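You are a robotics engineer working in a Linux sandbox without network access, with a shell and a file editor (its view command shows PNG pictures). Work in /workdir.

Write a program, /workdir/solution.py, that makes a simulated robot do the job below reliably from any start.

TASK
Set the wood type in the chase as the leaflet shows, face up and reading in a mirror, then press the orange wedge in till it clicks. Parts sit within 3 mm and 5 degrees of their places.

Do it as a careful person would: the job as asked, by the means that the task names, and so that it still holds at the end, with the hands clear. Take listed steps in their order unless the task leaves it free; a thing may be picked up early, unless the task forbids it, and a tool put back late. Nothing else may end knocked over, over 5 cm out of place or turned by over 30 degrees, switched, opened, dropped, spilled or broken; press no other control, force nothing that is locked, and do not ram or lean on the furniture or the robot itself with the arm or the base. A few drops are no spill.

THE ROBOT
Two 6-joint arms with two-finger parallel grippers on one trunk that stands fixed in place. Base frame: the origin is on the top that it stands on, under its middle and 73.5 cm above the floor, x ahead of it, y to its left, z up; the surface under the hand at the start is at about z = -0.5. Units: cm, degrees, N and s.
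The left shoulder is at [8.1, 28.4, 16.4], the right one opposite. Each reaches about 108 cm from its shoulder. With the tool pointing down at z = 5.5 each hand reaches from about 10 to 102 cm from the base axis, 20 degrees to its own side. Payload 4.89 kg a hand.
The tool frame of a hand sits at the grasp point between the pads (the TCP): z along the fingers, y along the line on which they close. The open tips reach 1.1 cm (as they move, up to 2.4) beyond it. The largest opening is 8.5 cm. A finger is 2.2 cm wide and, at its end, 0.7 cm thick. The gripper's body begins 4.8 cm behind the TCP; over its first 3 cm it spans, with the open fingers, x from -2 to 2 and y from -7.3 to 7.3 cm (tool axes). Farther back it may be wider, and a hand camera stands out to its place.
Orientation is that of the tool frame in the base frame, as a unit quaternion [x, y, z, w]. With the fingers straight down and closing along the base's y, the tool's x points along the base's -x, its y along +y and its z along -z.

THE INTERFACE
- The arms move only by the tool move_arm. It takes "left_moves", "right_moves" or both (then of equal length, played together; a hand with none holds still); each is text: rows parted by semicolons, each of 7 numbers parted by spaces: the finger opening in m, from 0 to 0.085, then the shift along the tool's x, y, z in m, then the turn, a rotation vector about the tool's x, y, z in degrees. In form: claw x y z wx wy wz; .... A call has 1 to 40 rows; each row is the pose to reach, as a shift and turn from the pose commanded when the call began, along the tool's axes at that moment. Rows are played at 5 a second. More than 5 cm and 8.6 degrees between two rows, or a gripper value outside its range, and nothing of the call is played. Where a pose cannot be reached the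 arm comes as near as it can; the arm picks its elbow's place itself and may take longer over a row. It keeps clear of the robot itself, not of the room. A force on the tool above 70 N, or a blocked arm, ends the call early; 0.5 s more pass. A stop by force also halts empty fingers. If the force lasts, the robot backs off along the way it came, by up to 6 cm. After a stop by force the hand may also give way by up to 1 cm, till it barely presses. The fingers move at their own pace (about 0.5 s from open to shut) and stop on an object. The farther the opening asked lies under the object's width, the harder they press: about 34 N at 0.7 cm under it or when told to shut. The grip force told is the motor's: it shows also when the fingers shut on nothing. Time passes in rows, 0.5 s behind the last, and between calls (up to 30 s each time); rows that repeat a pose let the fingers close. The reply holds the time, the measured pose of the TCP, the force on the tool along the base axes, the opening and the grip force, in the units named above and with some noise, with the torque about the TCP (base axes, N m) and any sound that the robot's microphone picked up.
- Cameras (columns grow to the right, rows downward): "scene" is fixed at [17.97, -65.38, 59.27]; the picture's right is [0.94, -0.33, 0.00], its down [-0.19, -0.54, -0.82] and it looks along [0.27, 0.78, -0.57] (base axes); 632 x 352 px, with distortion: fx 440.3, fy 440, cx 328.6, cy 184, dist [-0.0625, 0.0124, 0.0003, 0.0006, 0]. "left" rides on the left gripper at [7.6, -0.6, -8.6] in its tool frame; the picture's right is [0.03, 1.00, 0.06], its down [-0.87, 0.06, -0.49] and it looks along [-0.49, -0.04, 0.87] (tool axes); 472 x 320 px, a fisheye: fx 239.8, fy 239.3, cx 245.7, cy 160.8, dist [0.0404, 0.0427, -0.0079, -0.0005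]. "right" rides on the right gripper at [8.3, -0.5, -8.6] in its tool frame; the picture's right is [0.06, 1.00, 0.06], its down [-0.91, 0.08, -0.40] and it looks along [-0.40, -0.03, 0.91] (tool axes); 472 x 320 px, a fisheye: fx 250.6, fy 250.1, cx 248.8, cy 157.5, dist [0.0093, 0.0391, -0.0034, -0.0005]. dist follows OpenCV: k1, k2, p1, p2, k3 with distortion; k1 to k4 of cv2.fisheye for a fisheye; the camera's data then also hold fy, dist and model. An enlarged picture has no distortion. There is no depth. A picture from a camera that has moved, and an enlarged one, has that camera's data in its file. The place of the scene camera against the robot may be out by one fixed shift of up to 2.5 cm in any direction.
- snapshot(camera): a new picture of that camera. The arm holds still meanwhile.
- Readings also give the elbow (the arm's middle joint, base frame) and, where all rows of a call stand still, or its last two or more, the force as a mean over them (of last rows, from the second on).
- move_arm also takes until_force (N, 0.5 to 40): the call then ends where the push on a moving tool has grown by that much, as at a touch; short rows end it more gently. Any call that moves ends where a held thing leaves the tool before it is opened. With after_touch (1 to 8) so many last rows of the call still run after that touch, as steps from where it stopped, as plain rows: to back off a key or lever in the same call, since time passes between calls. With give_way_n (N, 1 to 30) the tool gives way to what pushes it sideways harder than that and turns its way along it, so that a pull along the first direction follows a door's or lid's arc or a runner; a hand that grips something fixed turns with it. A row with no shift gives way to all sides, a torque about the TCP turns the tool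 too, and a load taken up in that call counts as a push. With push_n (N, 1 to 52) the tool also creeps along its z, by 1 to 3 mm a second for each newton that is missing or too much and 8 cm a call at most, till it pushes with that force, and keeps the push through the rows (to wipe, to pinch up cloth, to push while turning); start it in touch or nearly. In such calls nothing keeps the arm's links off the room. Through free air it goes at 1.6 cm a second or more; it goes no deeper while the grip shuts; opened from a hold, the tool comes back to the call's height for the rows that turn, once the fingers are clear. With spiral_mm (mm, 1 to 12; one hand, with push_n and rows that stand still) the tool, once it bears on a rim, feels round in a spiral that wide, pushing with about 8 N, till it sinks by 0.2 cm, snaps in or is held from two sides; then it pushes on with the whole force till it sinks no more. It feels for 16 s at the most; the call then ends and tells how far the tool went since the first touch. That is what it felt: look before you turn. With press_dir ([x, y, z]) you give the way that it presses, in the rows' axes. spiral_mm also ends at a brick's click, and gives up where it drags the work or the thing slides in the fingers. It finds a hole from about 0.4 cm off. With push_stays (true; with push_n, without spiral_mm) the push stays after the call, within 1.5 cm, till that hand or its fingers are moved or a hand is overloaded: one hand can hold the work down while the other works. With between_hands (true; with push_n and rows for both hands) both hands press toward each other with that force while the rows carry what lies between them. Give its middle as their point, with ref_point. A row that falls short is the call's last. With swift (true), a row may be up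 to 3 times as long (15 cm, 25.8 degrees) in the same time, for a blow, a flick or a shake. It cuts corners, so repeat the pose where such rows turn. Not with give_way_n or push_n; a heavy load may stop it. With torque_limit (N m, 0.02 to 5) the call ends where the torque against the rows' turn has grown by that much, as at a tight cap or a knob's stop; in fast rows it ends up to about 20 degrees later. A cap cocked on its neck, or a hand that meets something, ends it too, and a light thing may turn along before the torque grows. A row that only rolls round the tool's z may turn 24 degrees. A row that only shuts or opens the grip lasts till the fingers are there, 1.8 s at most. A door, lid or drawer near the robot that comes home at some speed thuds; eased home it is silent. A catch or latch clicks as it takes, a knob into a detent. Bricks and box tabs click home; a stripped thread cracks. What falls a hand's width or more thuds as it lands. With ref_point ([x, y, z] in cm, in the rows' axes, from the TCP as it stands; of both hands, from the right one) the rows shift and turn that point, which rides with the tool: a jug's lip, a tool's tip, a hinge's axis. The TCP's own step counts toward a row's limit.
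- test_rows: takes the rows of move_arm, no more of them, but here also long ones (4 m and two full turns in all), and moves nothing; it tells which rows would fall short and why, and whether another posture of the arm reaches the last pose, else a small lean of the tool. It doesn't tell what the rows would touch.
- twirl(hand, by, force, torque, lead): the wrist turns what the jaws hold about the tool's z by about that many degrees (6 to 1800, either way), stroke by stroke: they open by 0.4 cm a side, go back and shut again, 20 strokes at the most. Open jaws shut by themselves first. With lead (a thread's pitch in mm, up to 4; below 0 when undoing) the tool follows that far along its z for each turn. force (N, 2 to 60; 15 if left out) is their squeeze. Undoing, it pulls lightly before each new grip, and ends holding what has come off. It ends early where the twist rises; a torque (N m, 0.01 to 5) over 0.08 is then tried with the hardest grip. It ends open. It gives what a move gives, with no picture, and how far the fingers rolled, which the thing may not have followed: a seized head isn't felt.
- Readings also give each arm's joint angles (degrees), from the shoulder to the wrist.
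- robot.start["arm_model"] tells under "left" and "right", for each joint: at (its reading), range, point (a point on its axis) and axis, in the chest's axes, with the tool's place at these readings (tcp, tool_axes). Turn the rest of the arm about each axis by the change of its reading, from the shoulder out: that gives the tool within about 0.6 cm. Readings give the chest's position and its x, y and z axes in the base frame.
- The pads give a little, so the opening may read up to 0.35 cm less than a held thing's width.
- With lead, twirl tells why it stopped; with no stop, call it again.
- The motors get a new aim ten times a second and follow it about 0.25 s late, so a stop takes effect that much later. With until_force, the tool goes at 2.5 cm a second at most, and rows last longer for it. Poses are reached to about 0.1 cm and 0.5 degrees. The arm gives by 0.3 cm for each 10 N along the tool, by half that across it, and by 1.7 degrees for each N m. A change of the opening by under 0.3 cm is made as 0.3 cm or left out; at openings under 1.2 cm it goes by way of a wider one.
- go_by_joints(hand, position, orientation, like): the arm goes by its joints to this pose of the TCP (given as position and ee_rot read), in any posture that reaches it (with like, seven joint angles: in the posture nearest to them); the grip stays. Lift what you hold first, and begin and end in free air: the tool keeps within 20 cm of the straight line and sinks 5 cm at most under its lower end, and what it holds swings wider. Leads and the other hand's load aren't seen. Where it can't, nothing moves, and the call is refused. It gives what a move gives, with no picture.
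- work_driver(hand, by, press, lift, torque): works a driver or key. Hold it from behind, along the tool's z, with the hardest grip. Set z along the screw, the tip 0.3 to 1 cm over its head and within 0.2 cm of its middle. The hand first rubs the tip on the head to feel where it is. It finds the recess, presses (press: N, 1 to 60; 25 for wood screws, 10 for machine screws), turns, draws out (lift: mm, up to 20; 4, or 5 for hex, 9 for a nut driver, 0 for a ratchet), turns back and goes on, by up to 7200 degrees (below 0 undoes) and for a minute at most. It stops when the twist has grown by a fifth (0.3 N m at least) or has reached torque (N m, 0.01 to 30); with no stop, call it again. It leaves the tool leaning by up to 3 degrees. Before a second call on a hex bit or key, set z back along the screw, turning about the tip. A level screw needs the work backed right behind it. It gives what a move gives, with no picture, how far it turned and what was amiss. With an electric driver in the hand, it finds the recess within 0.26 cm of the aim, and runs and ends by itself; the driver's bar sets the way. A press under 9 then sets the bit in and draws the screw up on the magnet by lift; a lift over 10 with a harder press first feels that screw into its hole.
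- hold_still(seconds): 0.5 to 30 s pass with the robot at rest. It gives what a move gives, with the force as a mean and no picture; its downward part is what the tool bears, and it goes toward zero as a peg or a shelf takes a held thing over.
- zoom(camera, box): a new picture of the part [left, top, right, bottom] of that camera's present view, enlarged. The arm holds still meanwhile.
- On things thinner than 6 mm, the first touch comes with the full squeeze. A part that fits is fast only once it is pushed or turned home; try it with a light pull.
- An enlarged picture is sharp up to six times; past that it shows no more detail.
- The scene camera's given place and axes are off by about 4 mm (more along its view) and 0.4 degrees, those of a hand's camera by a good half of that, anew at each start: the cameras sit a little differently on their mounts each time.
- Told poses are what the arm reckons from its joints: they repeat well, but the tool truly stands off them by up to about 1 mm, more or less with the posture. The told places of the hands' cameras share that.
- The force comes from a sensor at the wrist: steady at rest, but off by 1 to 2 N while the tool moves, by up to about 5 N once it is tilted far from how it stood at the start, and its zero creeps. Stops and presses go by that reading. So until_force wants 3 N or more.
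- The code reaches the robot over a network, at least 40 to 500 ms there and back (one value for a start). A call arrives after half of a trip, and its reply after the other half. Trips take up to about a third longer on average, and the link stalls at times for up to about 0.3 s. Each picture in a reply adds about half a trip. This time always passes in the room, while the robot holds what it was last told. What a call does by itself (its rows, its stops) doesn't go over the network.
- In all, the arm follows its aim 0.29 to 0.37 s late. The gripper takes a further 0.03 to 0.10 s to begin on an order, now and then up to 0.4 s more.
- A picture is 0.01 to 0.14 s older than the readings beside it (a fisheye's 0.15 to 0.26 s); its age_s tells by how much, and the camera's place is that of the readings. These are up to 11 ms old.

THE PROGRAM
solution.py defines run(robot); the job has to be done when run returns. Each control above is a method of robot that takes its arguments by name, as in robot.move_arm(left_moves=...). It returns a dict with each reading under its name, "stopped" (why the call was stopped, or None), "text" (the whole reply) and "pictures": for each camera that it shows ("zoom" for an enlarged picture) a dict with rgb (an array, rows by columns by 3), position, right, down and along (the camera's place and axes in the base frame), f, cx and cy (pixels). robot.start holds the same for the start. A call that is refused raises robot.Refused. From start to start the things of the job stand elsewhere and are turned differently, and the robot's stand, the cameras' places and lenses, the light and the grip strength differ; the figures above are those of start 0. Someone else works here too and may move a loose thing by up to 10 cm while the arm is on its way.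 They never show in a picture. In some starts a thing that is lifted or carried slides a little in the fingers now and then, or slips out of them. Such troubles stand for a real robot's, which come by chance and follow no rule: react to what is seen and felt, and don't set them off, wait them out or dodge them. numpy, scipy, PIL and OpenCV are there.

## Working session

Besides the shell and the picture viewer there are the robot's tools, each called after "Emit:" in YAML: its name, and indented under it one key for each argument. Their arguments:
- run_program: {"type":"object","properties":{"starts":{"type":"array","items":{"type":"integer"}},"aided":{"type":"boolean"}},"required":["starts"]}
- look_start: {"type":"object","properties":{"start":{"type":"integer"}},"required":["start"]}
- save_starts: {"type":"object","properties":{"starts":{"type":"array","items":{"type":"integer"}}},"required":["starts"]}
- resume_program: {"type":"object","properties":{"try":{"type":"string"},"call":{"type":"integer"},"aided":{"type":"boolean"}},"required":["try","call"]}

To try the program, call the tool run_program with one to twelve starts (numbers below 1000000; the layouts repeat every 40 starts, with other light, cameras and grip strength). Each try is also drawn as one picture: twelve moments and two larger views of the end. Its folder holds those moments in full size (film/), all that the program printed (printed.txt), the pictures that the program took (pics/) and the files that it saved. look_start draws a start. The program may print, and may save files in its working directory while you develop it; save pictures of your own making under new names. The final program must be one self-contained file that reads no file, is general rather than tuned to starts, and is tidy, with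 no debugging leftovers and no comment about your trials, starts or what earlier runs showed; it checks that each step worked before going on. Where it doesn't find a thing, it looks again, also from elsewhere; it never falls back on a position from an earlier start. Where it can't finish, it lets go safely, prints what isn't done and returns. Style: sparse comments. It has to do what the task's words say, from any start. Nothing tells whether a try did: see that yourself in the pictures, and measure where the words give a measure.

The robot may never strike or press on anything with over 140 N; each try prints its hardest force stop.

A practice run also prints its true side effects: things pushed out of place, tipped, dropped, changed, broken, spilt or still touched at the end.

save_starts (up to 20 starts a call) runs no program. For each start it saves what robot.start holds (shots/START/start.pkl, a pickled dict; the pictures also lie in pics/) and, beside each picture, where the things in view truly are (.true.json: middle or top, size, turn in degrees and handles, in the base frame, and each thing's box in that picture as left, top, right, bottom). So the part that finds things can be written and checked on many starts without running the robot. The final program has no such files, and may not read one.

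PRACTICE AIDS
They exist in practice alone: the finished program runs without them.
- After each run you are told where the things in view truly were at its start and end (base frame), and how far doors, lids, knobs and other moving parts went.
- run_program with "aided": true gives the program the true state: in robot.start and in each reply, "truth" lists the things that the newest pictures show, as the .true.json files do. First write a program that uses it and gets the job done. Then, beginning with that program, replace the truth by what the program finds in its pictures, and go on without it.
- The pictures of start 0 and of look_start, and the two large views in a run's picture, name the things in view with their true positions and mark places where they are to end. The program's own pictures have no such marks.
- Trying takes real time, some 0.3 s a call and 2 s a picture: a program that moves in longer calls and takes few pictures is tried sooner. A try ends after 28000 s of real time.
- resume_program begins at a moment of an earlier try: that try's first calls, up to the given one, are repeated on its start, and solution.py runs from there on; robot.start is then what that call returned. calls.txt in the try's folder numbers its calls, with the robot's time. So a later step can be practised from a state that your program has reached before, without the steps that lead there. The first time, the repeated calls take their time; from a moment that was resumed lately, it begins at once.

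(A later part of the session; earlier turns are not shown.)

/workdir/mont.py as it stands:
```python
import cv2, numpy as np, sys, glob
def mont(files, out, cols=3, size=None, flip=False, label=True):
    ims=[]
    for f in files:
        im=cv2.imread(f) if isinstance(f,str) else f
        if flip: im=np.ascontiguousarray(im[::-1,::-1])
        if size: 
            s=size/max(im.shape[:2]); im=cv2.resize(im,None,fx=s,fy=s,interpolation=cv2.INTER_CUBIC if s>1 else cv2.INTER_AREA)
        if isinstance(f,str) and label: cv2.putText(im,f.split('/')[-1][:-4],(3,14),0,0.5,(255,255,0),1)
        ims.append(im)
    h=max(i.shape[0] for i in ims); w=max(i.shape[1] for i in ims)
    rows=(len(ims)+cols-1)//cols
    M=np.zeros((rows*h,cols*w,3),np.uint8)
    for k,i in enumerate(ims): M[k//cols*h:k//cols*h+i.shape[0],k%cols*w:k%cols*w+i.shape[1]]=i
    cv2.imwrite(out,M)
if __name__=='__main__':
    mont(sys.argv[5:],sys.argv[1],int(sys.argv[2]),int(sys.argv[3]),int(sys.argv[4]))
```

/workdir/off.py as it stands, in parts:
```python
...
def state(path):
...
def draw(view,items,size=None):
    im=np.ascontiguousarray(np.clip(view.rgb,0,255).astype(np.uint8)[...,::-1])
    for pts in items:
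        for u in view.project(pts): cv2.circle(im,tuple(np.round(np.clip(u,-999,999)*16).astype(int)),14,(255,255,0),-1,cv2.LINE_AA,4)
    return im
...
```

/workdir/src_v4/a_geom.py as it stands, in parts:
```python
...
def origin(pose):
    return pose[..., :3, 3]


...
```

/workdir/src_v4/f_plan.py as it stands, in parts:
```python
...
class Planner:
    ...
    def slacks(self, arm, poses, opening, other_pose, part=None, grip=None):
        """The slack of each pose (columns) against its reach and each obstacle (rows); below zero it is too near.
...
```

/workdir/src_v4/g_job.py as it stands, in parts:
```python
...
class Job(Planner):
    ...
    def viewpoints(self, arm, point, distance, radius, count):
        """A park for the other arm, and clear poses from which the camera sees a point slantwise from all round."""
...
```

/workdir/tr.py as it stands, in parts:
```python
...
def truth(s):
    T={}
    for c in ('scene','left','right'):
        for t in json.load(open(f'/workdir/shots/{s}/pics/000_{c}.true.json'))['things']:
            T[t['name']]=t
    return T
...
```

View /tmp/a.png

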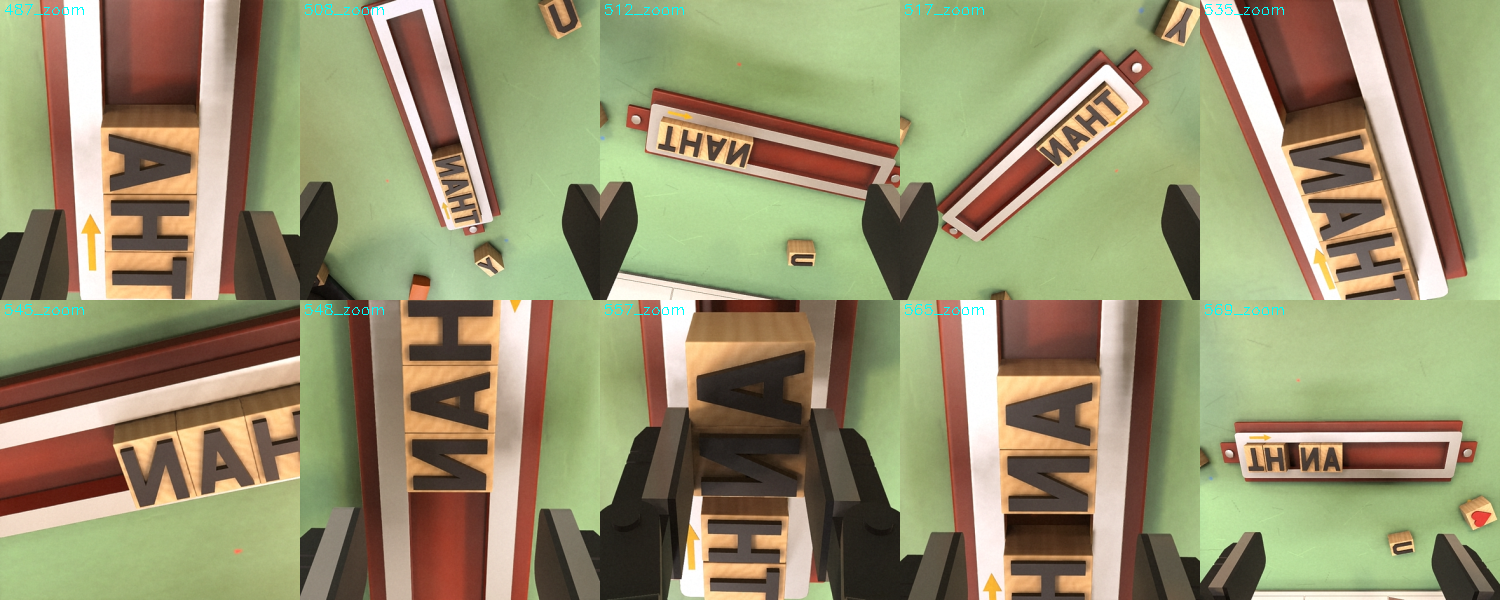

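```bash
cd /workdir && cat src/e_arm.py src/d_room.py
```

```text
# ---------------------------------------------------------------- the arms

def tip_depth(opening):
    """How far the fingertips reach beyond the tool's origin."""
    return np.sqrt(5.72 ** 2 - (opening / 2 - 0.57) ** 2) - 3.3


def hand_balls(opening):
    """The hand as balls (x, y, z, radius) in the tool frame."""
    inner, tip = opening / 2, tip_depth(opening)
    side = [(x, inner + 0.35, tip - back, 0.38) for x in (-0.8, 0.0, 0.8) for back in (0.33, 1.1)]
    side += [(0, inner + 0.8, tip - 2.4, 1.1), (0, inner + 1.2, tip - 4.4, 1.4), (0, 3.9 + 0.18 * opening, -6.0, 1.8)]
    body = [(0, 0, -8.2, 3.8), (0, 0, -12.5, 3.9), (0, 0, -17.0, 4.1), (8.1, 0, -10.2, 2.6), (4.8, 0, -11.0, 2.0),
            (-4.0, 0, -10.5, 2.3)]
    return np.array(side + [(x, -y, z, r) for x, y, z, r in side] + body)


def gaps(balls, others):
    """The least gap between two sets of balls, for each pose."""
    apart = norm(balls[..., :, None, :3] - others[..., None, :, :3])
    return (apart - balls[..., :, None, 3] - others[..., None, :, 3]).min((-1, -2))


def in_rows(start, goal, stride, spin=7.5):
    """Even steps along the straight line from one pose to another."""
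    step = step_of(inv(start) @ goal)
    count = int(max(norm(step[:3]) / stride, norm(step[3:]) / spin)) + 1
    return start @ nudge(np.arange(1, count + 1)[:, None] * step / count)


class Arm:
    UPPER, FOREARM, WRIST, HAND, OFFSET = 42.5, 39.2, 10.0, 24.2, 13.4

    def __init__(self, robot, side):
        self.robot, self.side = robot, side
        self.base = np.array(robot.start['arm_model'][side]['point'][0]) + robot.start['chest position']
        self.inward = -np.sign(self.base[1])
        self.opening = min(8.5, robot.start[side + '_width'])
        self.note(robot.start)
        self.aim = self.pose
        self.lens = View(robot.start['pictures'][side], side)
        self.bracket = inv(self.pose) @ self.lens.told
        self.correction = np.eye(4)
        self.clicked = False

    def mount(self, correction):
        self.correction = correction

    def note(self, reply):
        self.reply = reply
        self.pose = frame(self.reading('position'), Rotation.from_quat(self.reading('ee_rot')).as_matrix())

    def reading(self, name):
        return np.array(self.reply[f'{self.side}_{name}'], float)

    def is_loaded(self):
        return self.reading('width') > self.opening + 0.4

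    def heading(self, wrist):
        return bearing(wrist) - self.inward * np.degrees(np.arcsin(np.minimum(1, self.OFFSET / norm(wrist[..., :2]))))

    def posture(self, poses):
        """The wrist's place from the shoulder (3 numbers) and the hand's pitch, lean and roll against the arm."""
        wrist = origin(poses) - self.HAND * poses[..., :3, 2] - self.base
        relative = (turn('z', -self.heading(wrist)) @ poses @ DOWN)[..., :3, :3]
        return np.concatenate([wrist, Rotation.from_matrix(relative).as_euler('YXZ', degrees=True)], -1)

    def poses(self, postures):
        wrist = postures[..., :3]
        relative = frame(rotation=Rotation.from_euler('YXZ', postures[..., 3:], degrees=True).as_matrix())
        return frame(wrist + self.base) @ turn('z', self.heading(wrist)) @ relative @ DOWN @ shift(z=self.HAND)

    def links(self, poses):
        """Balls for shoulder and upper arm, for the forearm and for the wrist, and which poses are in reach."""
        posture = self.posture(poses)
        swing = turn('z', self.heading(posture[:, :3]))
        ahead, inward, tool = swing[:, :3, 0], self.inward * swing[:, :3, 1], poses[:, :3, 2]
        link = unit(np.cross(tool, swing[:, :3, 1]))
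        end = posture[:, :3] - self.WRIST * link - self.OFFSET * inward
        reach = norm(end)
        bend = np.arccos(np.clip((self.UPPER ** 2 + reach ** 2 - self.FOREARM ** 2) / (2 * self.UPPER * reach), -1, 1))
        rise = np.arctan2(end[:, 2], np.sum(end * ahead, -1)) + bend
        elbow = self.UPPER * (np.cos(rise)[:, None] * ahead + np.sin(rise)[:, None] * UP)
        groups = (
            [(0 * elbow - 11 * UP, 7.3), (0 * elbow - 5 * UP, 6.0), (0 * elbow, 6.0), (7 * inward, 6.0), (15 * inward, 6.0)]
            + [(k * elbow + 13.8 * inward, 5.3) for k in np.linspace(0.14, 1, 7)] + [(elbow + 7 * inward, 5.8)],
            [(elbow + inward, 5.8)] + [(elbow + k * (end - elbow) + 0.7 * inward, 4.1) for k in np.linspace(0.14, 1, 7)],
            [(end + k * inward, 4.2) for k in (-1.5, 6.5, 13.4)] + [(posture[:, :3] - 5 * link, 4.1)]
            + [(posture[:, :3] + k * tool, 4.2) for k in (-2.0, 3.0)])
        balls = [np.stack([np.c_[centre + self.base, np.full(len(poses), radius)] for centre, radius in group], 1)
                 for group in groups]
        feasible = ((reach > 14) & (reach < self.UPPER + self.FOREARM - 1.5) & (norm(posture[:, :2]) > 19)
                    & (np.abs(posture[:, 5]) < 170) & (np.abs(posture[:, 4]) < 68))
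        return balls, feasible

    def hand(self, poses, opening):
        balls = hand_balls(opening)
        return np.concatenate([carry(poses, balls[:, :3]), np.broadcast_to(balls[:, 3:], (len(poses), len(balls), 1))], -1)

    def body(self, poses):
        return np.concatenate([*self.links(poses)[0], self.hand(poses, 8.5)], 1)

    def sweep(self, start, goal, bulge=None):
        """Rows from one pose to another: straight, or with a bulge, round the shoulder."""
        first, last = self.posture(start), self.posture(goal)
        share = np.linspace(0, 1, 200)[:, None]
        postures = first + share * (last - first)
        if bulge is not None:
            angle = np.radians(bearing(first) + share * (bearing(last) - bearing(first)))
            radius = norm(first[:2]) + share * (norm(last[:2]) - norm(first[:2])) + bulge * np.sin(np.pi * share)
            postures[:, :2] = radius * np.c_[np.cos(angle), np.sin(angle)]
        postures[:, 2] += np.linspace(start[2, 3], goal[2, 3], 200) - self.poses(postures)[:, 2, 3]
        poses = self.poses(postures)
        steps = step_of(inv(poses[:-1]) @ poses[1:])
        effort = np.r_[0, np.cumsum(np.maximum(norm(steps[:, :3]) / 4.0, norm(steps[:, 3:]) / 7.5) + 1e-9)]
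        marks = np.linspace(0, effort[-1], int(effort[-1]) + 2)[1:]
        return self.poses(np.transpose([np.interp(marks, effort, column) for column in postures.T]))

    def moves(self, poses, opening):
        steps = step_of(inv(self.aim) @ poses) / [100, 100, 100, 1, 1, 1]
        for last, spin in zip(steps[:, 3:], steps[1:, 3:]):
            spin -= 360 * unit(spin) * (norm(spin - last) > 180)
        rows = (' '.join(f'{value:.5f}' for value in (opening / 100, *step)) for step in steps)
        return {self.side + '_moves': ';'.join(rows)}

    def call(self, control, **arguments):
        try:
            return control(**arguments)
        except self.robot.Refused as refusal:
            log('  ! refused', refusal)  #DEV
            raise Blocked(f'the robot refused: {refusal}') from refusal

    def can_follow(self, poses, opening):
        picks = np.linspace(0, len(poses) - 1, min(len(poses), 40)).round().astype(int)
        try:
            return not self.robot.test_rows(**self.moves(poses[picks], opening)).get(self.side + ' hand would fall short')
        except self.robot.Refused:
            log('  ! test refused')  #DEV
            return True

    def play(self, poses, opening=None, rest=2, **options):
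        """Moves through the poses, rests at the last for some rows and tells whether it was stopped on the way."""
        self.opening = self.opening if opening is None else opening
        poses = np.reshape(poses, (-1, 4, 4))
        poses = np.concatenate([poses] + [poses[-1:]] * rest)
        for chunk in np.array_split(poses, len(poses) // 22 + 1):
            self.note(self.call(self.robot.move_arm, **self.moves(chunk, self.opening), **options))
            self.aim = chunk[-1]
            self.clicked |= any(word in str(self.reply.get('heard')) for word in ('click', 'snap'))
            odd = {k: v for k, v in self.reply.items() if not k.startswith(('left', 'right', 'chest', 'text', 'pict', 'stop', 'time', 'truth', 'hardest'))}  #DEV
            if odd or (self.reply['stopped'] and 'as much as was asked' not in self.reply['stopped']) or 'out of reach' in self.reply['text']: log('  !', self.reply['stopped'], odd, [l for l in self.reply['text'].splitlines() if 'out of reach' in l])  #DEV
            if self.reply['stopped'] or 'out of reach' in self.reply['text']:
                self.aim = self.pose
                return True
        return False

    def line(self, goal, stride=3.0, **options):
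        return self.play(in_rows(self.aim, goal, stride), **options)

    def grip(self, opening):
        self.play(self.aim, opening, rest=3)

    def snapshot(self):
        reply = self.call(self.robot.snapshot, camera=self.side)
        return View(reply['pictures'][self.side], self.side).mount(self.correction)

    def zoom(self, box):
        reply = self.call(self.robot.zoom, camera=self.side, box=[int(value) for value in box])
        self.aim = self.pose
        return View(reply['pictures']['zoom'], self.side, self.fingers()).mount(self.correction)

    def zoom_at(self, point, radius):
        self.lens.told = self.pose @ self.bracket
        half = np.clip(radius * self.lens.mount(self.correction).resolution(point), 40, min(self.lens.size) / 2 - 1)
        middle = np.clip(self.lens.project(point), half, self.lens.size - half)
        return self.zoom([*(middle - half), *(middle + half)])

    def fingers(self):
        """Boxes round the two fingers."""
        width = float(self.reading('width'))
        return [(self.pose @ shift(0, side * (width / 2 + 1.0), tip_depth(width) - 3.5), np.array([1.2, 1.04, 3.6]))
                for side in (1, -1)]

    def park(self, heading):
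        """A pose high over the table; a positive heading points away from the other arm."""
        wrist = carry(turn('z', -self.inward * heading), [41.0, self.inward * self.OFFSET, 62.0])
        return self.poses(np.r_[wrist, 0.0, 0.0, 0.0])


# ---------------------------------------------------------------- the room

NEAREST_WALLS = np.array([[58], [40]])
WALL_MARGIN, FREE_DEPTH = 1.5, 87.0


def shows_table(view, cells):
    """Where a wide picture shows the top: green, and not parted by an edge from the stretch before the robot."""
    logs = view.logs()
    brightest = view.rgb.max(-1)
    grey_fingers = (brightest > 15) & (brightest < 70) & (np.arange(len(logs))[:, None] >= 0.75 * len(logs))
    tone = logs - (np.median(logs[grey_fingers], 0) if grey_fingers.sum() > 200 else 0.0)
    green = (tone @ [-0.75, 1.0, -0.25] > 0.085) & (tone @ [0.0, 1.0, -1.0] > -0.1) & (view.rgb[..., 0] < 244)
    even = norm(np.concatenate(np.gradient(logs, axis=(0, 1)), -1)) < 0.05
    labels, _ = ndimage.label(ndimage.binary_erosion(green & even, disc(1.5)))
    shown = view.shows(cells) & (unit(view.eye - cells)[..., 2] > 0.4)
    column, row = np.moveaxis(np.round(view.project(cells)).astype(int), -1, 0) * shown
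    seeds = labels[row, column][shown & np.all(np.abs(cells[..., :2] - [27, 6]) < [12, 46], axis=-1)]
    top = green & ndimage.binary_dilation(np.isin(labels, seeds[seeds > 0]), disc(4))
    return top[row, column] & shown


def find_walls(sights):
    """The walls ahead and on the left, as normals and distances: square lines along which the top ends.

    Each sight is a picture and the points of the top that it shows.
    """
    def change(view, inner, outer):
        return norm(np.subtract(*sample(view.logs(), view.project(np.array([inner, outer])))))

    normals = turn('z', around(24, 0.5))[:, :3, :2]
    votes = np.where(np.arange(160) < NEAREST_WALLS, -np.inf, np.zeros((len(normals), 1, 1)))
    for (view, top), k in itertools.product(sights, (0, 1)):
        ending = 4 * np.minimum(change(view, top - 0.5 * np.eye(3)[k], top + 2 * np.eye(3)[k]) / 0.15, 1.0) - 3
        votes[:, k] += [np.histogram(top @ normal[:, k], 160, (0, 160), weights=ending)[0] for normal in normals]
    best = np.argmax(votes.max(2).sum(1))
    for normal, rough in zip(normals[best].T, votes[best].argmax(1)):
        limits, sharpness = rough + 1.5 + around(2.0, 0.2), 0.0
        for view, top in sights:
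            foot = top[np.abs(top @ normal - rough) < 1]
            points = foot[:, None] + (limits - (foot @ normal)[:, None])[..., None] * normal
            sharpness += change(view, points - 0.4 * normal, points + 0.4 * normal).sum(0)
        yield normal, limits[np.argmax(sharpness)] - WALL_MARGIN


class Room:
    """Walls, a slanting limit behind the robot, and things taken to stand wherever no picture shows the bare top."""
    CORNER = np.array([-30.0, -100.0])

    def __init__(self, views, chase, known_boxes, bases):
        self.table = chase.table
        self.cells = lattice(self.CORNER[0] + np.arange(130), self.CORNER[1] + np.arange(220), [self.table])[:, :, 0]
        x = self.cells[..., 0]
        shown = [shows_table(view, self.cells) for view in views]
        bare = np.any(shown, axis=0)
        labels, _ = ndimage.label(ndimage.binary_opening(bare, disc(1.5)))
        bare &= ndimage.binary_dilation(labels == np.argmax(np.bincount(labels[labels > 0])), disc(2))
        self.walls = list(find_walls([(view, self.cells[top & bare & (x > 0)]) for view, top in zip(views, shown)]))
        self.walls.append((-self.walls[0][0] - 0.4 * UP, FREE_DEPTH - self.walls[0][1]))
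        for pose, half in chase.boxes() + known_boxes:
            bare |= box_distance(self.cells, pose, half) < 1.8
        self.open_top = ndimage.distance_transform_edt(bare & (x > 12))
        for base in bases:
            bare |= np.abs(self.cells - base)[..., :2].max(-1) < 11
        blocked = ~bare & (x > 8)
        tall = ndimage.binary_dilation(ndimage.binary_opening(blocked & (x > 30), disc(6)), disc(3)) & blocked
        tall |= ndimage.binary_closing(tall, disc(5))
        depth = np.cumsum(tall, 0) - np.maximum.accumulate(np.cumsum(tall, 0) * ~tall, 0)
        blocked &= ~ndimage.binary_dilation(tall, disc(1))
        labels, _ = ndimage.label(ndimage.binary_closing(blocked, disc(2)) | blocked)
        low = np.where(np.bincount(labels.ravel())[labels] > 30, 7.5, 3.0) * (labels > 0)
        self.heights = np.where(tall, np.minimum(1.5 + 1.9 * depth, 29), np.where(x > 17, low, np.minimum(low, 3.0)))
        self.field = ndimage.distance_transform_edt(np.arange(1, 46) > self.heights[..., None])

    def distance(self, points):
        """To the walls and to what stands on the table, but for the chase and the parts."""
        index = np.moveaxis(points - [*self.CORNER, self.table + 1], -1, 0)
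        result = ndimage.map_coordinates(self.field, index, order=1, mode='nearest') - 0.3
        for normal, limit in self.walls:
            result = np.minimum(result, limit - points @ normal)
        return result
```

```bash
cd /workdir && cat src/a_geom.py src/b_parts.py; cat ed.py
```

```text
"""Set THANK(heart)YOU in the chase, mirrored and face up, then lock the line with the wedge.

Lengths are in cm, angles in degrees, forces in N. Poses are 4 x 4 matrices in the base frame.
"""
import contextlib
import functools
import itertools

import cv2
import numpy as np
from numpy.linalg import inv
from scipy import ndimage
from scipy.optimize import least_squares
from scipy.spatial.transform import Rotation

UP = np.array([0.0, 0.0, 1.0])
DOWN = np.diag([-1.0, 1.0, -1.0, 1.0])
CUBE = np.array(list(itertools.product((-1.0, 0.0, 1.0), repeat=3)))


class Trouble(Exception):
    """A step that did not work."""


class Lost(Trouble):
    """A part is not where it was thought to be."""


class Blocked(Trouble):
    """An arm cannot get to a pose."""


# ---------------------------------------------------------------- geometry

def frame(position=(0.0, 0.0, 0.0), rotation=np.eye(3)):
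    shape = np.broadcast_shapes(np.shape(position)[:-1], np.shape(rotation)[:-2])
    pose = np.zeros(shape + (4, 4))
    pose[..., :3, :3], pose[..., :3, 3], pose[..., 3, 3] = rotation, position, 1.0
    return pose


def shift(x=0.0, y=0.0, z=0.0):
    return frame(np.stack(np.broadcast_arrays(x, y, z), -1))


def turn(axis, angle):
    return nudge(np.multiply.outer(angle, np.eye(6)['xyz'.index(axis) + 3]))


def nudge(step):
    """The pose of a shift (3 numbers) and a rotation vector (3 more)."""
    step = np.asarray(step, float)
    return frame(step[..., :3], Rotation.from_rotvec(step[..., 3:], degrees=True).as_matrix())


def step_of(pose):
    spin = Rotation.from_matrix(pose[..., :3, :3]).as_rotvec(degrees=True)
    return np.concatenate([pose[..., :3, 3], spin], -1)


def origin(pose):
    return pose[..., :3, 3]


def carry(pose, points):
    points = np.asarray(points, float)
    moved = points @ np.swapaxes(pose[..., :3, :3], -1, -2)
    return moved + (origin(pose) if pose.ndim == 2 else origin(pose)[..., None, :])


def norm(v):
    return np.linalg.norm(v, axis=-1)


def unit(v):
    return v / (norm(v)[..., None] + 1e-12)


def wrap(angle):
    return (angle + 180.0) % 360.0 - 180.0


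def bearing(v):
    return np.degrees(np.arctan2(v[..., 1], v[..., 0]))


def alike(pose, poses, distance, angle):
    step = step_of(inv(pose) @ poses)
    return (norm(step[..., :3]) < distance) & (norm(step[..., 3:]) < angle)


def levelled(pose):
    """The nearest pose that has one axis upright."""
    axis = pose[:3, np.argmax(np.abs(pose[2, :3]))]
    lean = np.cross(axis * np.sign(axis[2]), UP)
    return frame(origin(pose), Rotation.from_rotvec(unit(lean) * np.arcsin(norm(lean))).as_matrix() @ pose[:3, :3])


def lattice(*axes):
    return np.stack(np.meshgrid(*axes, indexing='ij'), -1)


def around(reach, spacing):
    count = int(round(reach / spacing))
    return np.arange(-count, count + 1) * spacing


def box_distance(points, pose, half):
    excess = np.abs(carry(inv(pose), points)) - half
    return norm(np.maximum(excess, 0.0)) + np.minimum(excess.max(-1), 0.0)


def hidden(eye, points, boxes):
    """Which points lie behind one of the boxes (pose, half size) as seen from the eye."""
    result = np.zeros(len(points), bool)
    for pose, half in boxes:
        start = carry(inv(pose), eye)
        ray = carry(inv(pose), points) - start + 1e-9
        limits = np.sort([(-half - start) / ray, (half - start) / ray], axis=0)
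        result |= limits[0].max(-1) < np.minimum(limits[1].min(-1), 1.0)
    return result


# ---------------------------------------------------------------- the parts at nominal size

def symmetric(*half):
    return list(half) + [(-x, y) for x, y in half[::-1] if x]


def heart_outline():
    lobe = np.radians(np.linspace(-42, 140, 8))
    return symmetric((0, -1.125), *zip(0.55 + 0.62 * np.cos(lobe), 0.435 + 0.62 * np.sin(lobe)), (0, 0.72))


# The leaflet's order, starting at the yellow arrow.
LINE = ['T', 'H', 'A', 'N', 'K', 'heart', 'Y', 'O', 'U']
WIDTHS = {'T': 2.02, 'H': 2.21, 'A': 2.32, 'N': 2.27, 'K': 2.16, 'heart': 2.7, 'Y': 2.1, 'O': 2.38, 'U': 2.07,
          'E': 1.95, 'L': 1.8, 'wedge': 1.58}
LENGTH, HEIGHT, RELIEF = 3.0, 2.14, 0.18
WEDGE_HEIGHT, CHAMFER = 2.25, (0.25, 0.15, 0.7)
SLOT_LENGTH, SLOT_WIDTH, SLOT_DEPTH, RAIL, RIM_HEIGHT = 22.0, 3.13, 1.0, 1.15, 1.8

# The mirrored faces as seen from above: outline counter-clockwise, then a hole clockwise.
GLYPHS = {
    'T': [symmetric((0.235, -1.26), (0.235, 0.8), (0.815, 0.8), (0.815, 1.26))],
    'H': [symmetric((0.44, -0.235), (0.44, -1.26), (0.905, -1.26), (0.905, 1.26), (0.44, 1.26), (0.44, 0.235))],
    'A': [symmetric((0.335, -0.795), (0.485, -1.26), (0.96, -1.26), (0.275, 1.26)),
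          symmetric((0, 0.455), (0.215, -0.3))],
    'N': [[(0.93, -1.26), (0.93, 1.26), (0.39, 1.26), (-0.45, -0.36), (-0.45, 1.26),
           (-0.93, 1.26), (-0.93, -1.26), (-0.39, -1.26), (0.45, 0.36), (0.45, -1.26)]],
    'K': [[(0.89, -1.26), (0.89, 1.26), (0.42, 1.26), (0.42, 0.345), (-0.28, 1.26), (-0.89, 1.26),
           (-0.12, 0.265), (-0.89, -1.26), (-0.35, -1.26), (0.2, -0.155), (0.42, -0.435), (0.42, -1.26)]],
    'heart': [heart_outline()],
    'Y': [symmetric((0.235, -1.26), (0.235, -0.245), (0.855, 1.15), (0.855, 1.26), (0.405, 1.26), (0, 0.385))],
    'O': [symmetric((0.49, -1.26), (0.975, -0.87), (0.975, 0.87), (0.49, 1.26)),
          symmetric((0.3, 0.79), (0.49, 0.63), (0.49, -0.63), (0.3, -0.79))],
    'U': [symmetric((0.43, -1.26), (0.835, -0.875), (0.835, 1.26), (0.37, 1.26), (0.37, -0.655), (0.21, -0.8))],
    'E': [[(0.76, -1.26), (0.76, 1.26), (-0.76, 1.26), (-0.76, 0.79), (0.33, 0.79), (0.33, 0.235), (-0.45, 0.235),
           (-0.45, -0.235), (0.33, -0.235), (0.33, -0.79), (-0.76, -0.79), (-0.76, -1.26)]],
    'L': [[(0.7, -1.26), (0.7, 1.26), (0.29, 1.26), (0.29, -0.78), (-0.7, -0.78), (-0.7, -1.26)]],
}
SPARES = ('E', 'L')
REVERSIBLE = ('H', 'N', 'O', 'wedge')


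def ring(points):
    return zip(points, np.roll(points, -1, axis=0))


def rectangle(x, y, z):
    return np.array([[x, -y, z], [x, y, z], [-x, y, z], [-x, -y, z]], float)


def trace(edges, spacing, margin):
    """Points along edges (start, end, ...), away from their ends, each with its edge's direction and further data."""
    rows = []
    for a, b, *data in edges:
        length = norm(b - a) - 2 * margin
        count = int(length / spacing + 0.9)
        rows += [(a + unit(b - a) * (margin + length * (k + 0.5) / count), unit(b - a), *data) for k in range(count)]
    return [np.array(column) for column in zip(*rows)]


def half_size(name):
    return np.array([WIDTHS[name], LENGTH, WEDGE_HEIGHT if name == 'wedge' else HEIGHT]) / 2


@functools.lru_cache(maxsize=None)
def edge_model(name):
    """Edge points and directions, the normals of the two faces there, and how many of these must be seen (least, most).

    The shorter a normal, the more squarely its face must be seen to count.
    """
    x, y, z = half_size(name)
    levels = [rectangle(x, y, -z), rectangle(x, y, z)]
    if name == 'wedge':
        levels[:1] = [rectangle(x - CHAMFER[0], y - CHAMFER[1], -z), rectangle(x, y, CHAMFER[2] - z)]
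    sides = [np.array([low[k - 1], low[k], high[k], high[k - 1]]) for low, high in zip(levels, levels[1:]) for k in range(4)]
    creases = {}
    for face in sides + [levels[0][::-1], levels[-1]]:
        normal = unit(np.cross(face[1] - face[0], face[2] - face[1]))
        for a, b in ring(face):
            creases.setdefault(tuple(np.round(a + b, 3)), [a, b]).append(normal)
    edges = [(a, b, (m, n), (1, 2 if m @ n < 0.8 else 1)) for a, b, m, n in creases.values()]
    for polygon in GLYPHS.get(name, []):
        for a, b in ring(np.array([(*corner, z) for corner in polygon])):
            wall = 99 * unit(np.cross(b - a, UP))
            edges += [(a, b, (UP / 6, wall), (2, 2)), (a + RELIEF * UP, b + RELIEF * UP, (UP / 6, -wall), (2, 2))]
    return trace(edges, 0.22, 0.08)


class Part:
    """A type block or the wedge: x across its width, y to the letter's top, z out of its face."""

    def __init__(self, name, scale, pose=None):
        self.name, self.scale, self.pose = name, scale, pose
        self.score = 0.0
        self.seated = False

    @property
    def half(self):
        return self.scale * half_size(self.name)

    def box(self):
        return self.pose, self.half

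    def rank(self):
        """How far to believe it against another reading of the same place."""
        return 2.0 if self.seated else self.score - 0.1 * (self.name in SPARES)

    def half_height(self, pose):
        return np.abs(pose[..., 2, :3]) @ self.half

    def edges(self, poses, chosen):
        """The chosen edge points and their directions, at these poses."""
        points, directions = edge_model(self.name)[:2]
        return carry(poses, self.scale * points[chosen]), directions[chosen] @ np.swapaxes(poses[..., :3, :3], -1, -2)

    def facing(self, poses, eye):
        """Which edge points show toward an eye, at each of these poses."""
        points, _, normals, counts = edge_model(self.name)
        eyes = np.einsum('...ij,...i', poses[..., :3, :3], eye - origin(poses)) / self.scale
        count = sum(eyes @ normals[:, k].T - np.sum(points * normals[:, k], 1) > 0.06 * norm(eyes)[..., None] for k in (0, 1))
        return (counts[:, 0] <= count) & (count <= counts[:, 1])


class Chase:
    """Its frame lies in the middle of the slot at rim height; the line starts at +x, letters point to +y."""

    def __init__(self, pose, scale):
        self.pose, self.scale = pose, scale

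    @property
    def table(self):
        return self.pose[2, 3] - RIM_HEIGHT * self.scale

    def outline(self):
        return trace(ring(rectangle(SLOT_LENGTH / 2, SLOT_WIDTH / 2, 0.0)), 0.25, 0.2)

    def boxes(self):
        sizes = [(12.2, 2.75, RIM_HEIGHT), (12.5, 3.5, 0.85), (14.8, 1.2, 1.3)]
        return [(self.pose @ shift(z=self.scale * (z / 2 - RIM_HEIGHT)), self.scale * np.array([x, y, z / 2]))
                for x, y, z in sizes]

    def in_slot(self, points):
        return box_distance(points, self.pose, self.scale * np.array([SLOT_LENGTH / 2, SLOT_WIDTH / 2, SLOT_DEPTH])) < 0

    def seat(self, part):
        """A part's pose in the finished line."""
        if part.name == 'wedge':
            along = (SLOT_LENGTH + sum(WIDTHS[name] for name in LINE)) / 2
        else:
            along = sum(WIDTHS[name] for name in LINE[:LINE.index(part.name)]) + WIDTHS[part.name] / 2
        return self.pose @ shift(self.scale * (SLOT_LENGTH / 2 - along), 0.0, part.half[2] - self.scale * SLOT_DEPTH)
def sub(p,a,b):
    s=open(p).read(); assert s.count(a)==1,(p,a,s.count(a)); open(p,'w').write(s.replace(a,b))
def between(p,a,b,new):
    s=open(p).read(); i=s.index(a); k=s.index(b,i) if b else len(s); open(p,'w').write(s[:i]+new+s[k:])
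A,B,C,D,E,F,G=[f'/workdir/src/{n}.py' for n in 'a_geom b_parts c_see d_room e_arm f_plan g_job'.split()]
```

```bash
cd /workdir && grep -n -B8 -A8 "passed its limit" runs/029_start38/log.txt | cut -c1-330; cat runs/029_start38/printed.txt; ls runs/029_start38 | tr '\n' ' '
```

```text
7-seen {'A': (0.93, 17.1, 36.3), 'O': (0.89, 22.3, 41.6), 'K': (0.88, 41.5, 13.5), 'T': (0.86, 50.7, 52.2), 'heart': (0.97, 35.6, 72.1), 'Y': (0.93, 34.7, 58.1), 'U': (0.86, 47.3, 34.1), 'H': (0.81, 48.8, 62.3), 'N': (0.8, 44.3, 44.3), 'L': (0.84, 36.4, 11.2)}
8-wedge lumps [[41.9, 30.76, 0.3], [41.9, 28.76, -0.2], [41.9, 28.76, 0.3]]
9- circle left [41.9, 30.76, 0.3] 21.0 4 4
10- examine wedge [41.9, 30.76, 0.3] 0.97 1.37 [41.82, 29.61, -0.03] 0.85 up [-1.0, -0.01, -0.01]
11-T left seat at [50.73, 52.16, 0.09] tilt 0.0 dare 0.0 t 168.0
12- confirm T 0.98 0.85 1.0 [0.23, -0.07, 0.03, -0.02, -0.23, 0.39]
13- pick [-0.0, 0.05, 0.01] w 3.16 3.15 61.6 [0.5, -0.2, 0.8]
14- hold 0.89 [0.13, 0.04, -0.08, 0.08, -0.79, -0.14] rival 0.95 [0.19, 0.05, -0.17, 0.22, -0.46, -0.18] 
15:  ! stopped in row 2 (left hand): the force on the tool passed its limit at 71 N (the readings are from after the stop); the commanded pose is now the measured one {} []
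16-DROPPED T
17- down [-0.64, 0.03, 1.32] [-0.64, 0.02, 0.91] [-0.5, -0.3, -0.2] RIM
18- hold 0.41 [-0.11, -0.01, -0.06, 0.09, -0.1, 0.08] rival 0.82 [-0.11, 0.02, -0.87, -1.12, -0.88, 1.1] SLID
19- hold 0.82 [0.06, 0.04, -0.06, -0.49, 0.01, 0.4] rival 0.93 [0.11, 0.02, -0.03, -0.56, 27.43, 0.33] 
20- put [-0.05, 0.03, -0.01, 0.22, 0.11, -0.19] [-0.3, -0.7, 0.8]
21-TROUBLE T it slid in the fingers
22-T left seat at [50.62, 51.95, 0.12] tilt 0.23 dare 0.0 t 222.1
23- confirm T 0.98 0.85 1.0 [-0.17, 0.18, 0.02, 0.01, -0.27, -1.48]
--
199- pick [-0.06, -0.1, -0.12] w 3.16 3.15 67.3 [-1.1, -0.9, 3.6]
200-DROPPED U
201-SHORT left [38.0, 51.56, 7.46] [38.07, 51.58, 7.39]
202-LOST U it left the fingers
203-search U [38.0, 51.56, 7.46]
204- circle left [38.0, 51.56, 0.05] 32.0 3 3
205- circle left [38.6, 51.76, 0.85] 21.0 4 4
206- examine U [38.6, 51.76, 0.85] 0.49 1.3 [37.99, 51.32, 1.26] 0.53 up [0.04, -0.04, 1.0]
207:  ! stopped in row 12 (left hand): the force on the tool passed its limit at 70 N (the readings are from after the stop); the commanded pose is now the measured one {} []
208-SHORT left [49.42, 37.31, 8.92] [52.24, 36.75, 8.6]
209- circle left [49.8, 40.56, 0.45] 21.0 4 3
210- examine U [49.8, 40.56, 0.45] 0.3 0.7 [52.42, 38.22, 3.24] 0.27 up [0.13, -0.99, -0.06]
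211- circle left [49.8, 40.56, 4.05] 21.0 4 4
212- examine U [49.8, 40.56, 4.05] 0.21 0.65 [52.35, 37.99, 3.3] 0.23 up [-0.01, -0.97, -0.24]
213- circle left [35.9, 42.26, 0.94] 32.0 3 3
214- circle left [38.5, 51.26, 0.85] 21.0 4 4
215- examine U [38.5, 51.26, 0.85] 0.87
The line is set and the wedge has clicked in.
01_stock.pkl 02_examine.pkl 03_hold.pkl 04_hold.pkl 05_hold.pkl 06_search.pkl 07_search.pkl 08_search.pkl 09_examine.pkl 10_examine.pkl 11_examine.pkl 12_search.pkl 13_search.pkl 14_examine.pkl 15_examine.pkl 16_examine.pkl 17_search.pkl 18_examine.pkl 19_search.pkl 20_examine.pkl 21_examine.pkl 22_examine.pkl 23_search.pkl 24_search.pkl 25_examine.pkl 26_examine.pkl 27_examine.pkl 28_search.pkl 29_examine.pkl 30_examine.pkl 31_examine.pkl 32_search.pkl 33_examine.pkl 34_examine.pkl 35_examine.pkl 36_search.pkl 37_examine.pkl 38_search.pkl 39_confirm.pkl 40_search.pkl 41_examine.pkl 42_examine.pkl 43_examine.pkl 44_search.pkl 45_search.pkl 46_examine.pkl 47_hold.pkl 48_search.pkl 49_examine.pkl 50_search.pkl 51_examine.pkl calls.txt film film.png log.txt pics printed.txt solution.py 
```

```bash
cd /workdir && cat tr.py; cat > t60.py <<'E'
from off import *
j,s=state('runs/029_start38/42_examine.pkl')
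for n,t in truth(38).items():
    if 'letter' not in n: print(n,{k:v for k,v in t.items() if k!='box'})
r=j.room; print(r.walls)
arm=j.arms[0]
a,park,poses=j.viewpoints(arm,s['spot'],21.0,5.0,4)
for p in poses: print(origin(p),p[:3,2],p[:3,0],j.slacks(arm,p[None],8.5,park)[:9,0])
for y in range(28,50): print(y,' '.join('%2d'%r.heights[x+30,y+100] for x in range(44,72)))
mont([draw(v,[]) for v in s['views']],'/tmp/a.png',3,330)
E
python t60.py
```

```text
import json,glob,sys
def truth(s):
    T={}
    for c in ('scene','left','right'):
        for t in json.load(open(f'/workdir/shots/{s}/pics/000_{c}.true.json'))['things']:
            T[t['name']]=t
    return T
if __name__=='__main__':
  for s in sys.argv[1:]:
    print('==',s)
    for n,t in sorted(truth(s).items()):
        print('  ',{k:v for k,v in t.items() if k!='box'}.values())
heart type block {'name': 'heart type block', 'centre': [35.6, 71.9, 0.3], 'size': [2.8, 3.2, 2.5], 'yaw': -2.0, 'tilt': 0, 'foot_top_z': [-0.9, 1.5]}
lock wedge {'name': 'lock wedge', 'centre': [41.8, 29.6, -0.1], 'size': [1.7, 3.2, 2.4], 'yaw': -12.0, 'tilt': 90, 'foot_top_z': [-0.9, 0.7]}
yellow ribbon spool {'name': 'yellow ribbon spool', 'centre': [43.0, 5.3, 2.7], 'size': [5.3, 5.3, 2.2], 'yaw': 74.0, 'tilt': 90, 'foot_top_z': [0.1, 5.4]}
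blue ribbon spool {'name': 'blue ribbon spool', 'centre': [41.3, -0.4, 2.5], 'size': [5.0, 5.0, 1.8], 'yaw': -106.0, 'tilt': 90, 'foot_top_z': [0.0, 5.1]}
red ribbon spool {'name': 'red ribbon spool', 'centre': [39.6, -6.5, 2.8], 'size': [5.4, 5.4, 2.9], 'yaw': 74.0, 'tilt': 90, 'foot_top_z': [0.1, 5.5]}
spool rest {'name': 'spool rest', 'centre': [41.2, -0.8, 0.0], 'size': [18.1, 6.8, 1.9], 'yaw': -106.0, 'tilt': 0, 'foot_top_z': [-0.9, 1.0]}
dispenser cheek {'name': 'dispenser cheek', 'centre': [29.6, 2.5, 2.8], 'size': [0.8, 6.1, 6.4], 'yaw': -34.0, 'tilt': 0, 'foot_top_z': [-0.4, 6.0]}
[(array([ 0.97, -0.22,  0.  ]), 68.0), (array([0.22, 0.97, 0.  ]), 99.4), (array([-0.97,  0.22, -0.4 ]), 19.0)]
[51.88 44.58  8.6 ] [ 0.  0. -1.] [0.5  0.87 0.  ] [17.98 28.87  6.5  19.12 39.51  9.    1.66 25.28 19.67]
[45.78 42.64  8.6 ] [ 0.  0. -1.] [-0.87  0.5   0.  ] [14.19 20.    6.46 19.2  39.56  9.    8.95 25.28 15.8 ]
[45.99 38.12  8.6 ] [ 0.  0. -1.] [-0.87 -0.5   0.  ] [14.43 17.79  6.5  18.13 38.95  9.    6.6  25.28 15.38]
[52.24 36.75  8.6 ] [ 0.  0. -1.] [ 0.5  -0.87  0.  ] [18.35 27.89  6.5  17.64 38.71  9.    0.89 25.28 24.16]
28  0  0  0  0  0  0  0  0  0  0  3  5  7  9 11 12 14 16 18 20 22 24 26 28 29 29 29 29
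29  0  0  0  0  0  0  0  0  0  0  3  5  7  9 11 12 14 16 18 20 22 24 26 28 29 29 29 29
30  0  0  0  0  0  0  0  0  0  0  3  5  7  9 11 12 14 16 18 20 22 24 26 28 29 29 29 29
31  0  0  0  0  0  0  0  0  0  0  3  5  7  9 11 12 14 16 18 20 22 24 26 28 29 29 29 29
32  0  0  0  0  0  0  0  0  0  0  3  5  7  9 11 12 14 16 18 20 22 24 26 28 29 29 29 29
33  0  0  0  0  0  0  0  0  0  0  0  3  5  7  9 11 12 14 16 18 20 22 24 26 28 29 29 29
34  0  0  0  0  0  0  0  0  0  0  0  3  5  7  9 11 12 14 16 18 20 22 24 26 28 29 29 29
35  0  0  0  0  0  0  0  0  0  0  0  3  5  7  9 11 12 14 16 18 20 22 24 26 28 29 29 29
36  0  0  0  0  0  0  0  0  0  0  0  3  5  7  9 11 12 14 16 18 20 22 24 26 28 29 29 29
37  0  0  0  0  0  0  0  0  0  0  0  3  5  7  9 11 12 14 16 18 20 22 24 26 28 29 29 29
38  0  0  0  0  0  0  0  0  0  0  0  0  3  5  7  9 11 12 14 16 18 20 22 24 26 28 29 29
39  0  0  0  0  0  0  0  0  0  0  0  0  3  5  7  9 11 12 14 16 18 20 22 24 26 28 29 29
40  0  0  0  0  0  0  0  0  0  0  0  0  3  5  7  9 11 12 14 16 18 20 22 24 26 28 29 29
41  0  0  0  0  0  0  0  0  0  0  0  0  3  5  7  9 11 12 14 16 18 20 22 24 26 28 29 29
42  0  0  0  0  0  0  0  0  0  0  0  0  3  5  7  9 11 12 14 16 18 20 22 24 26 28 29 29
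43  0  0  0  0  0  0  0  0  0  0  0  0  0  3  5  7  9 11 12 14 16 18 20 22 24 26 28 29
44  0  0  0  0  0  0  0  0  0  0  0  0  0  3  5  7  9 11 12 14 16 18 20 22 24 26 28 29
45  0  0  0  0  0  0  0  0  0  0  0  0  0  3  5  7  9 11 12 14 16 18 20 22 24 26 28 29
46  0  0  0  0  0  0  0  0  0  0  0  0  0  3  5  7  9 11 12 14 16 18 20 22 24 26 28 29
47  0  0  0  0  0  0  0  0  0  0  0  0  0  3  5  7  9 11 12 14 16 18 20 22 24 26 28 29
48  0  0  0  0  0  0  0  0  0  0  0  0  0  0  3  5  7  9 11 12 14 16 18 20 22 24 26 28
49  0  0  0  0  0  0  0  0  0  0  0  0  0  0  3  5  7  9 11 12 14 16 18 20 22 24 26 28
```

View /workdir/runs/029_start38/film.png

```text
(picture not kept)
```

```bash
cd /workdir && awk '/^K left/{p=1} p{print NR": "$0} /^O left/{if(p)exit}' runs/029_start38/log.txt | cut -c1-170
```

```text
103: K left seat at [41.45, 13.47, 0.08] tilt 0.0 dare 0.0 t 948.9
104:  confirm K 0.9 0.85 1.0 [0.09, 0.07, 0.05, -0.04, -0.4, -0.51]
105:  pick [0.02, -0.06, -0.05] w 3.16 3.15 67.6 [0.5, 0.1, 0.8]
106: DROPPED K
107: LOST K it left the fingers
108: search K [35.85, 42.09, 5.94]
109:  circle left [35.85, 42.09, 0.05] 32.0 3 3
110:  circle left [23.65, 41.89, 2.45] 21.0 4 4
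111:  examine K [23.65, 41.89, 2.45] 0.35
112:  circle left [36.05, 41.09, 0.85] 21.0 4 4
113:  examine K [36.05, 41.09, 0.85] 0.4 0.8 [34.65, 39.56, 3.45] 0.41 up [0.09, 0.08, -0.99]
114:  circle left [47.65, 30.69, 4.05] 21.0 4 4
115:  examine K [47.65, 30.69, 4.05] 0.2
116:  circle left [35.9, 42.26, 0.94] 32.0 3 3
117:  circle left [23.7, 41.66, 2.05] 21.0 4 4
118:  examine K [23.7, 41.66, 2.05] 0.27 0.77 [22.32, 41.81, 1.88] 0.42 up [0.62, -0.79, 0.05]
119:  circle left [36.1, 41.26, 0.85] 21.0 4 4
120:  examine K [36.1, 41.26, 0.85] 0.37 0.77 [34.61, 39.74, 3.1] 0.44 up [0.7, 0.37, -0.61]
121:  circle left [36.1, 53.66, 4.05] 21.0 4 4
122:  examine K [36.1, 53.66, 4.05] 0.18 0.73 [35.12, 56.36, 1.82] 0.35 up [0.43, 0.71, 0.55]
123:  circle left [20.01, 35.69, 0.94] 32.0 3 3
124:  circle left [10.61, 33.89, 0.05] 21.0 2 2
125:  examine K [10.61, 33.89, 0.05] 0.37 0.77 [12.28, 34.06, 3.71] 0.29 up [0.91, -0.04, 0.41]
126:  circle left [31.81, 33.09, 3.25] 21.0 4 4
127:  examine K [31.81, 33.09, 3.25] 0.33 0.73 [34.55, 34.8, 3.37] 0.36 up [0.05, -0.02, -1.0]
128:  circle left [15.01, 47.49, 0.85] 21.0 3 3
129:  examine K [15.01, 47.49, 0.85] 0.16 0.54 [12.55, 50.15, 0.32] 0.32 up [-0.13, -0.05, 0.99]
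130:  circle left [47.28, 29.36, 0.94] 32.0 3 3
131:  circle left [39.08, 17.16, 4.05] 21.0 4 4
132:  examine K [39.08, 17.16, 4.05] 0.0
133:  circle left [59.08, 17.16, 0.05] 21.0 3 3
134:  examine K [59.08, 17.16, 0.05] 0.11 0.58 [57.24, 18.2, 4.51] 0.27 up [0.59, 0.34, -0.73]
135:  circle left [59.08, 16.76, 0.05] 21.0 3 3
136:  examine K [59.08, 16.76, 0.05] 0.1 0.6 [56.55, 18.49, 4.36] 0.2 up [-0.36, -0.74, -0.58]
137:  circle left [24.53, 55.17, 0.94] 32.0 3 3
138:  circle left [35.93, 42.97, 2.05] 21.0 4 4
139:  examine K [35.93, 42.97, 2.05] 0.9
140: K left seat at [35.81, 41.91, 1.08] tilt 0.55 dare 0.0 t 1584.0
141:  confirm K 0.83 0.8 1.0 [0.0, 0.01, -0.01, -0.03, -0.16, 0.03]
142:  pick [-0.04, 0.05, 0.01] w 3.16 3.15 67.5 [-0.3, -0.7, 1.1]
143:  hold 0.96 [0.15, 0.02, -0.12, -0.28, -0.57, 0.13] rival 0.91 [0.19, 0.03, -0.18, -0.34, -0.51, 0.21] 
144:  down [-0.68, -0.09, 1.37] [-0.71, 0.03, 0.15] [-0.6, -0.9, 0.2] 
145:  slide [0.18, 0.03, 0.17] floor [0.13, 0.03, -0.01]
146:  confirm K 0.82 0.8 1.0 [0.01, 0.03, 0.06, 0.01, -0.56, -0.51]
147: heart left seat at [35.64, 72.07, 0.2] tilt 0.0 dare 0.0 t 1626.7
148:  confirm heart 1.0 0.94 1.0 [-0.07, -0.13, 0.03, -0.14, -0.44, 0.18]
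149:  pick [-0.05, 0.02, -0.12] w 3.16 3.15 68.2 [-0.4, -1.1, 0.7]
150:  hold 0.94 [0.05, 0.0, -0.02, -0.18, -0.39, 0.14] rival 0.96 [0.05, 0.0, -0.02, -0.09, -0.62, 0.06] 
151:  down [-0.75, -0.01, 1.37] [-0.73, 0.01, 0.13] [-0.6, -1.1, 0.2] 
152: DROPPED heart
153:  slide [-0.19, -0.01, 0.11] floor [-0.19, 0.0, 0.11]
154:  confirm heart 0.85 0.91 1.0 [-0.23, 0.01, 0.07, -0.19, -0.33, -0.59]
155: Y left seat at [34.71, 58.13, 0.24] tilt 0.0 dare 0.0 t 1666.0
156:  confirm Y 0.89 0.89 1.0 [-0.03, -0.12, 0.02, -0.01, -0.28, 0.02]
157:  pick [-0.01, 0.05, -0.04] w 3.16 3.15 68.4 [-0.5, -0.8, 0.7]
158:  hold 0.88 [0.12, -0.02, -0.11, 0.05, -0.92, -0.06] rival 0.89 [0.15, -0.01, -0.15, 0.1, -1.0, -0.06] 
159:  down [-0.65, -0.06, 1.3] [-0.71, -0.04, 0.1] [-0.8, -0.4, -0.3] 
160: DROPPED Y
161:  slide [-0.38, -0.06, 0.12] floor [-0.35, -0.06, 0.12]
162:  confirm Y 0.86 0.85 1.0 [-0.42, -0.02, 0.05, -0.05, -0.55, -0.15]
163:  confirm Y 0.75 0.88 1.0 [-0.44, -0.02, 0.04, 0.49, -0.4, 0.36]
164:  confirm Y 0.84 0.88 1.0 [-0.46, -0.06, 0.05, -0.43, -0.37, -0.05]
165:  confirm Y 0.87 0.82 1.0 [-0.46, -0.03, 0.05, 0.08, -0.43, -0.07]
166:  confirm Y 0.66 0.91 1.0 [-0.43, -0.04, 0.08, 0.33, -0.06, 0.16]
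167:  confirm Y 0.99 0.86 1.0 [-0.42, -0.02, 0.06, -0.06, 0.23, 0.21]
168:  confirm Y 0.8 0.89 1.0 [-0.43, 0.02, 0.09, 0.04, -0.1, -0.12]
169: Y left seat at [36.91, 46.49, 1.1] tilt 0.11 dare 0.0 t 1746.5
170:  confirm Y 0.85 0.85 1.0 [-0.02, -0.07, 0.0, 0.05, -0.22, 0.09]
171:  pick [-0.01, 0.02, 0.01] w 3.16 3.15 62.0 [1.3, -1.3, 0.8]
172:  hold 0.91 [0.09, -0.01, -0.11, -0.06, -0.55, 0.02] rival 0.84 [0.15, -0.04, -0.2, -0.09, -0.29, -0.04] 
173:  down [-0.66, -0.01, 1.33] [-0.67, 0.01, 0.12] [-0.4, -1.2, 0.1] 
174:  slide [0.15, 0.01, 0.13] floor [0.1, -0.01, 0.01]
175:  confirm Y 0.86 0.85 1.0 [-0.01, 0.02, 0.05, 0.03, -1.02, -0.09]
176: O left [45.0, 47.0, 0.17] at [22.41, 41.54, 0.08] tilt 28.0 dare 0.0 t 1785.3
```

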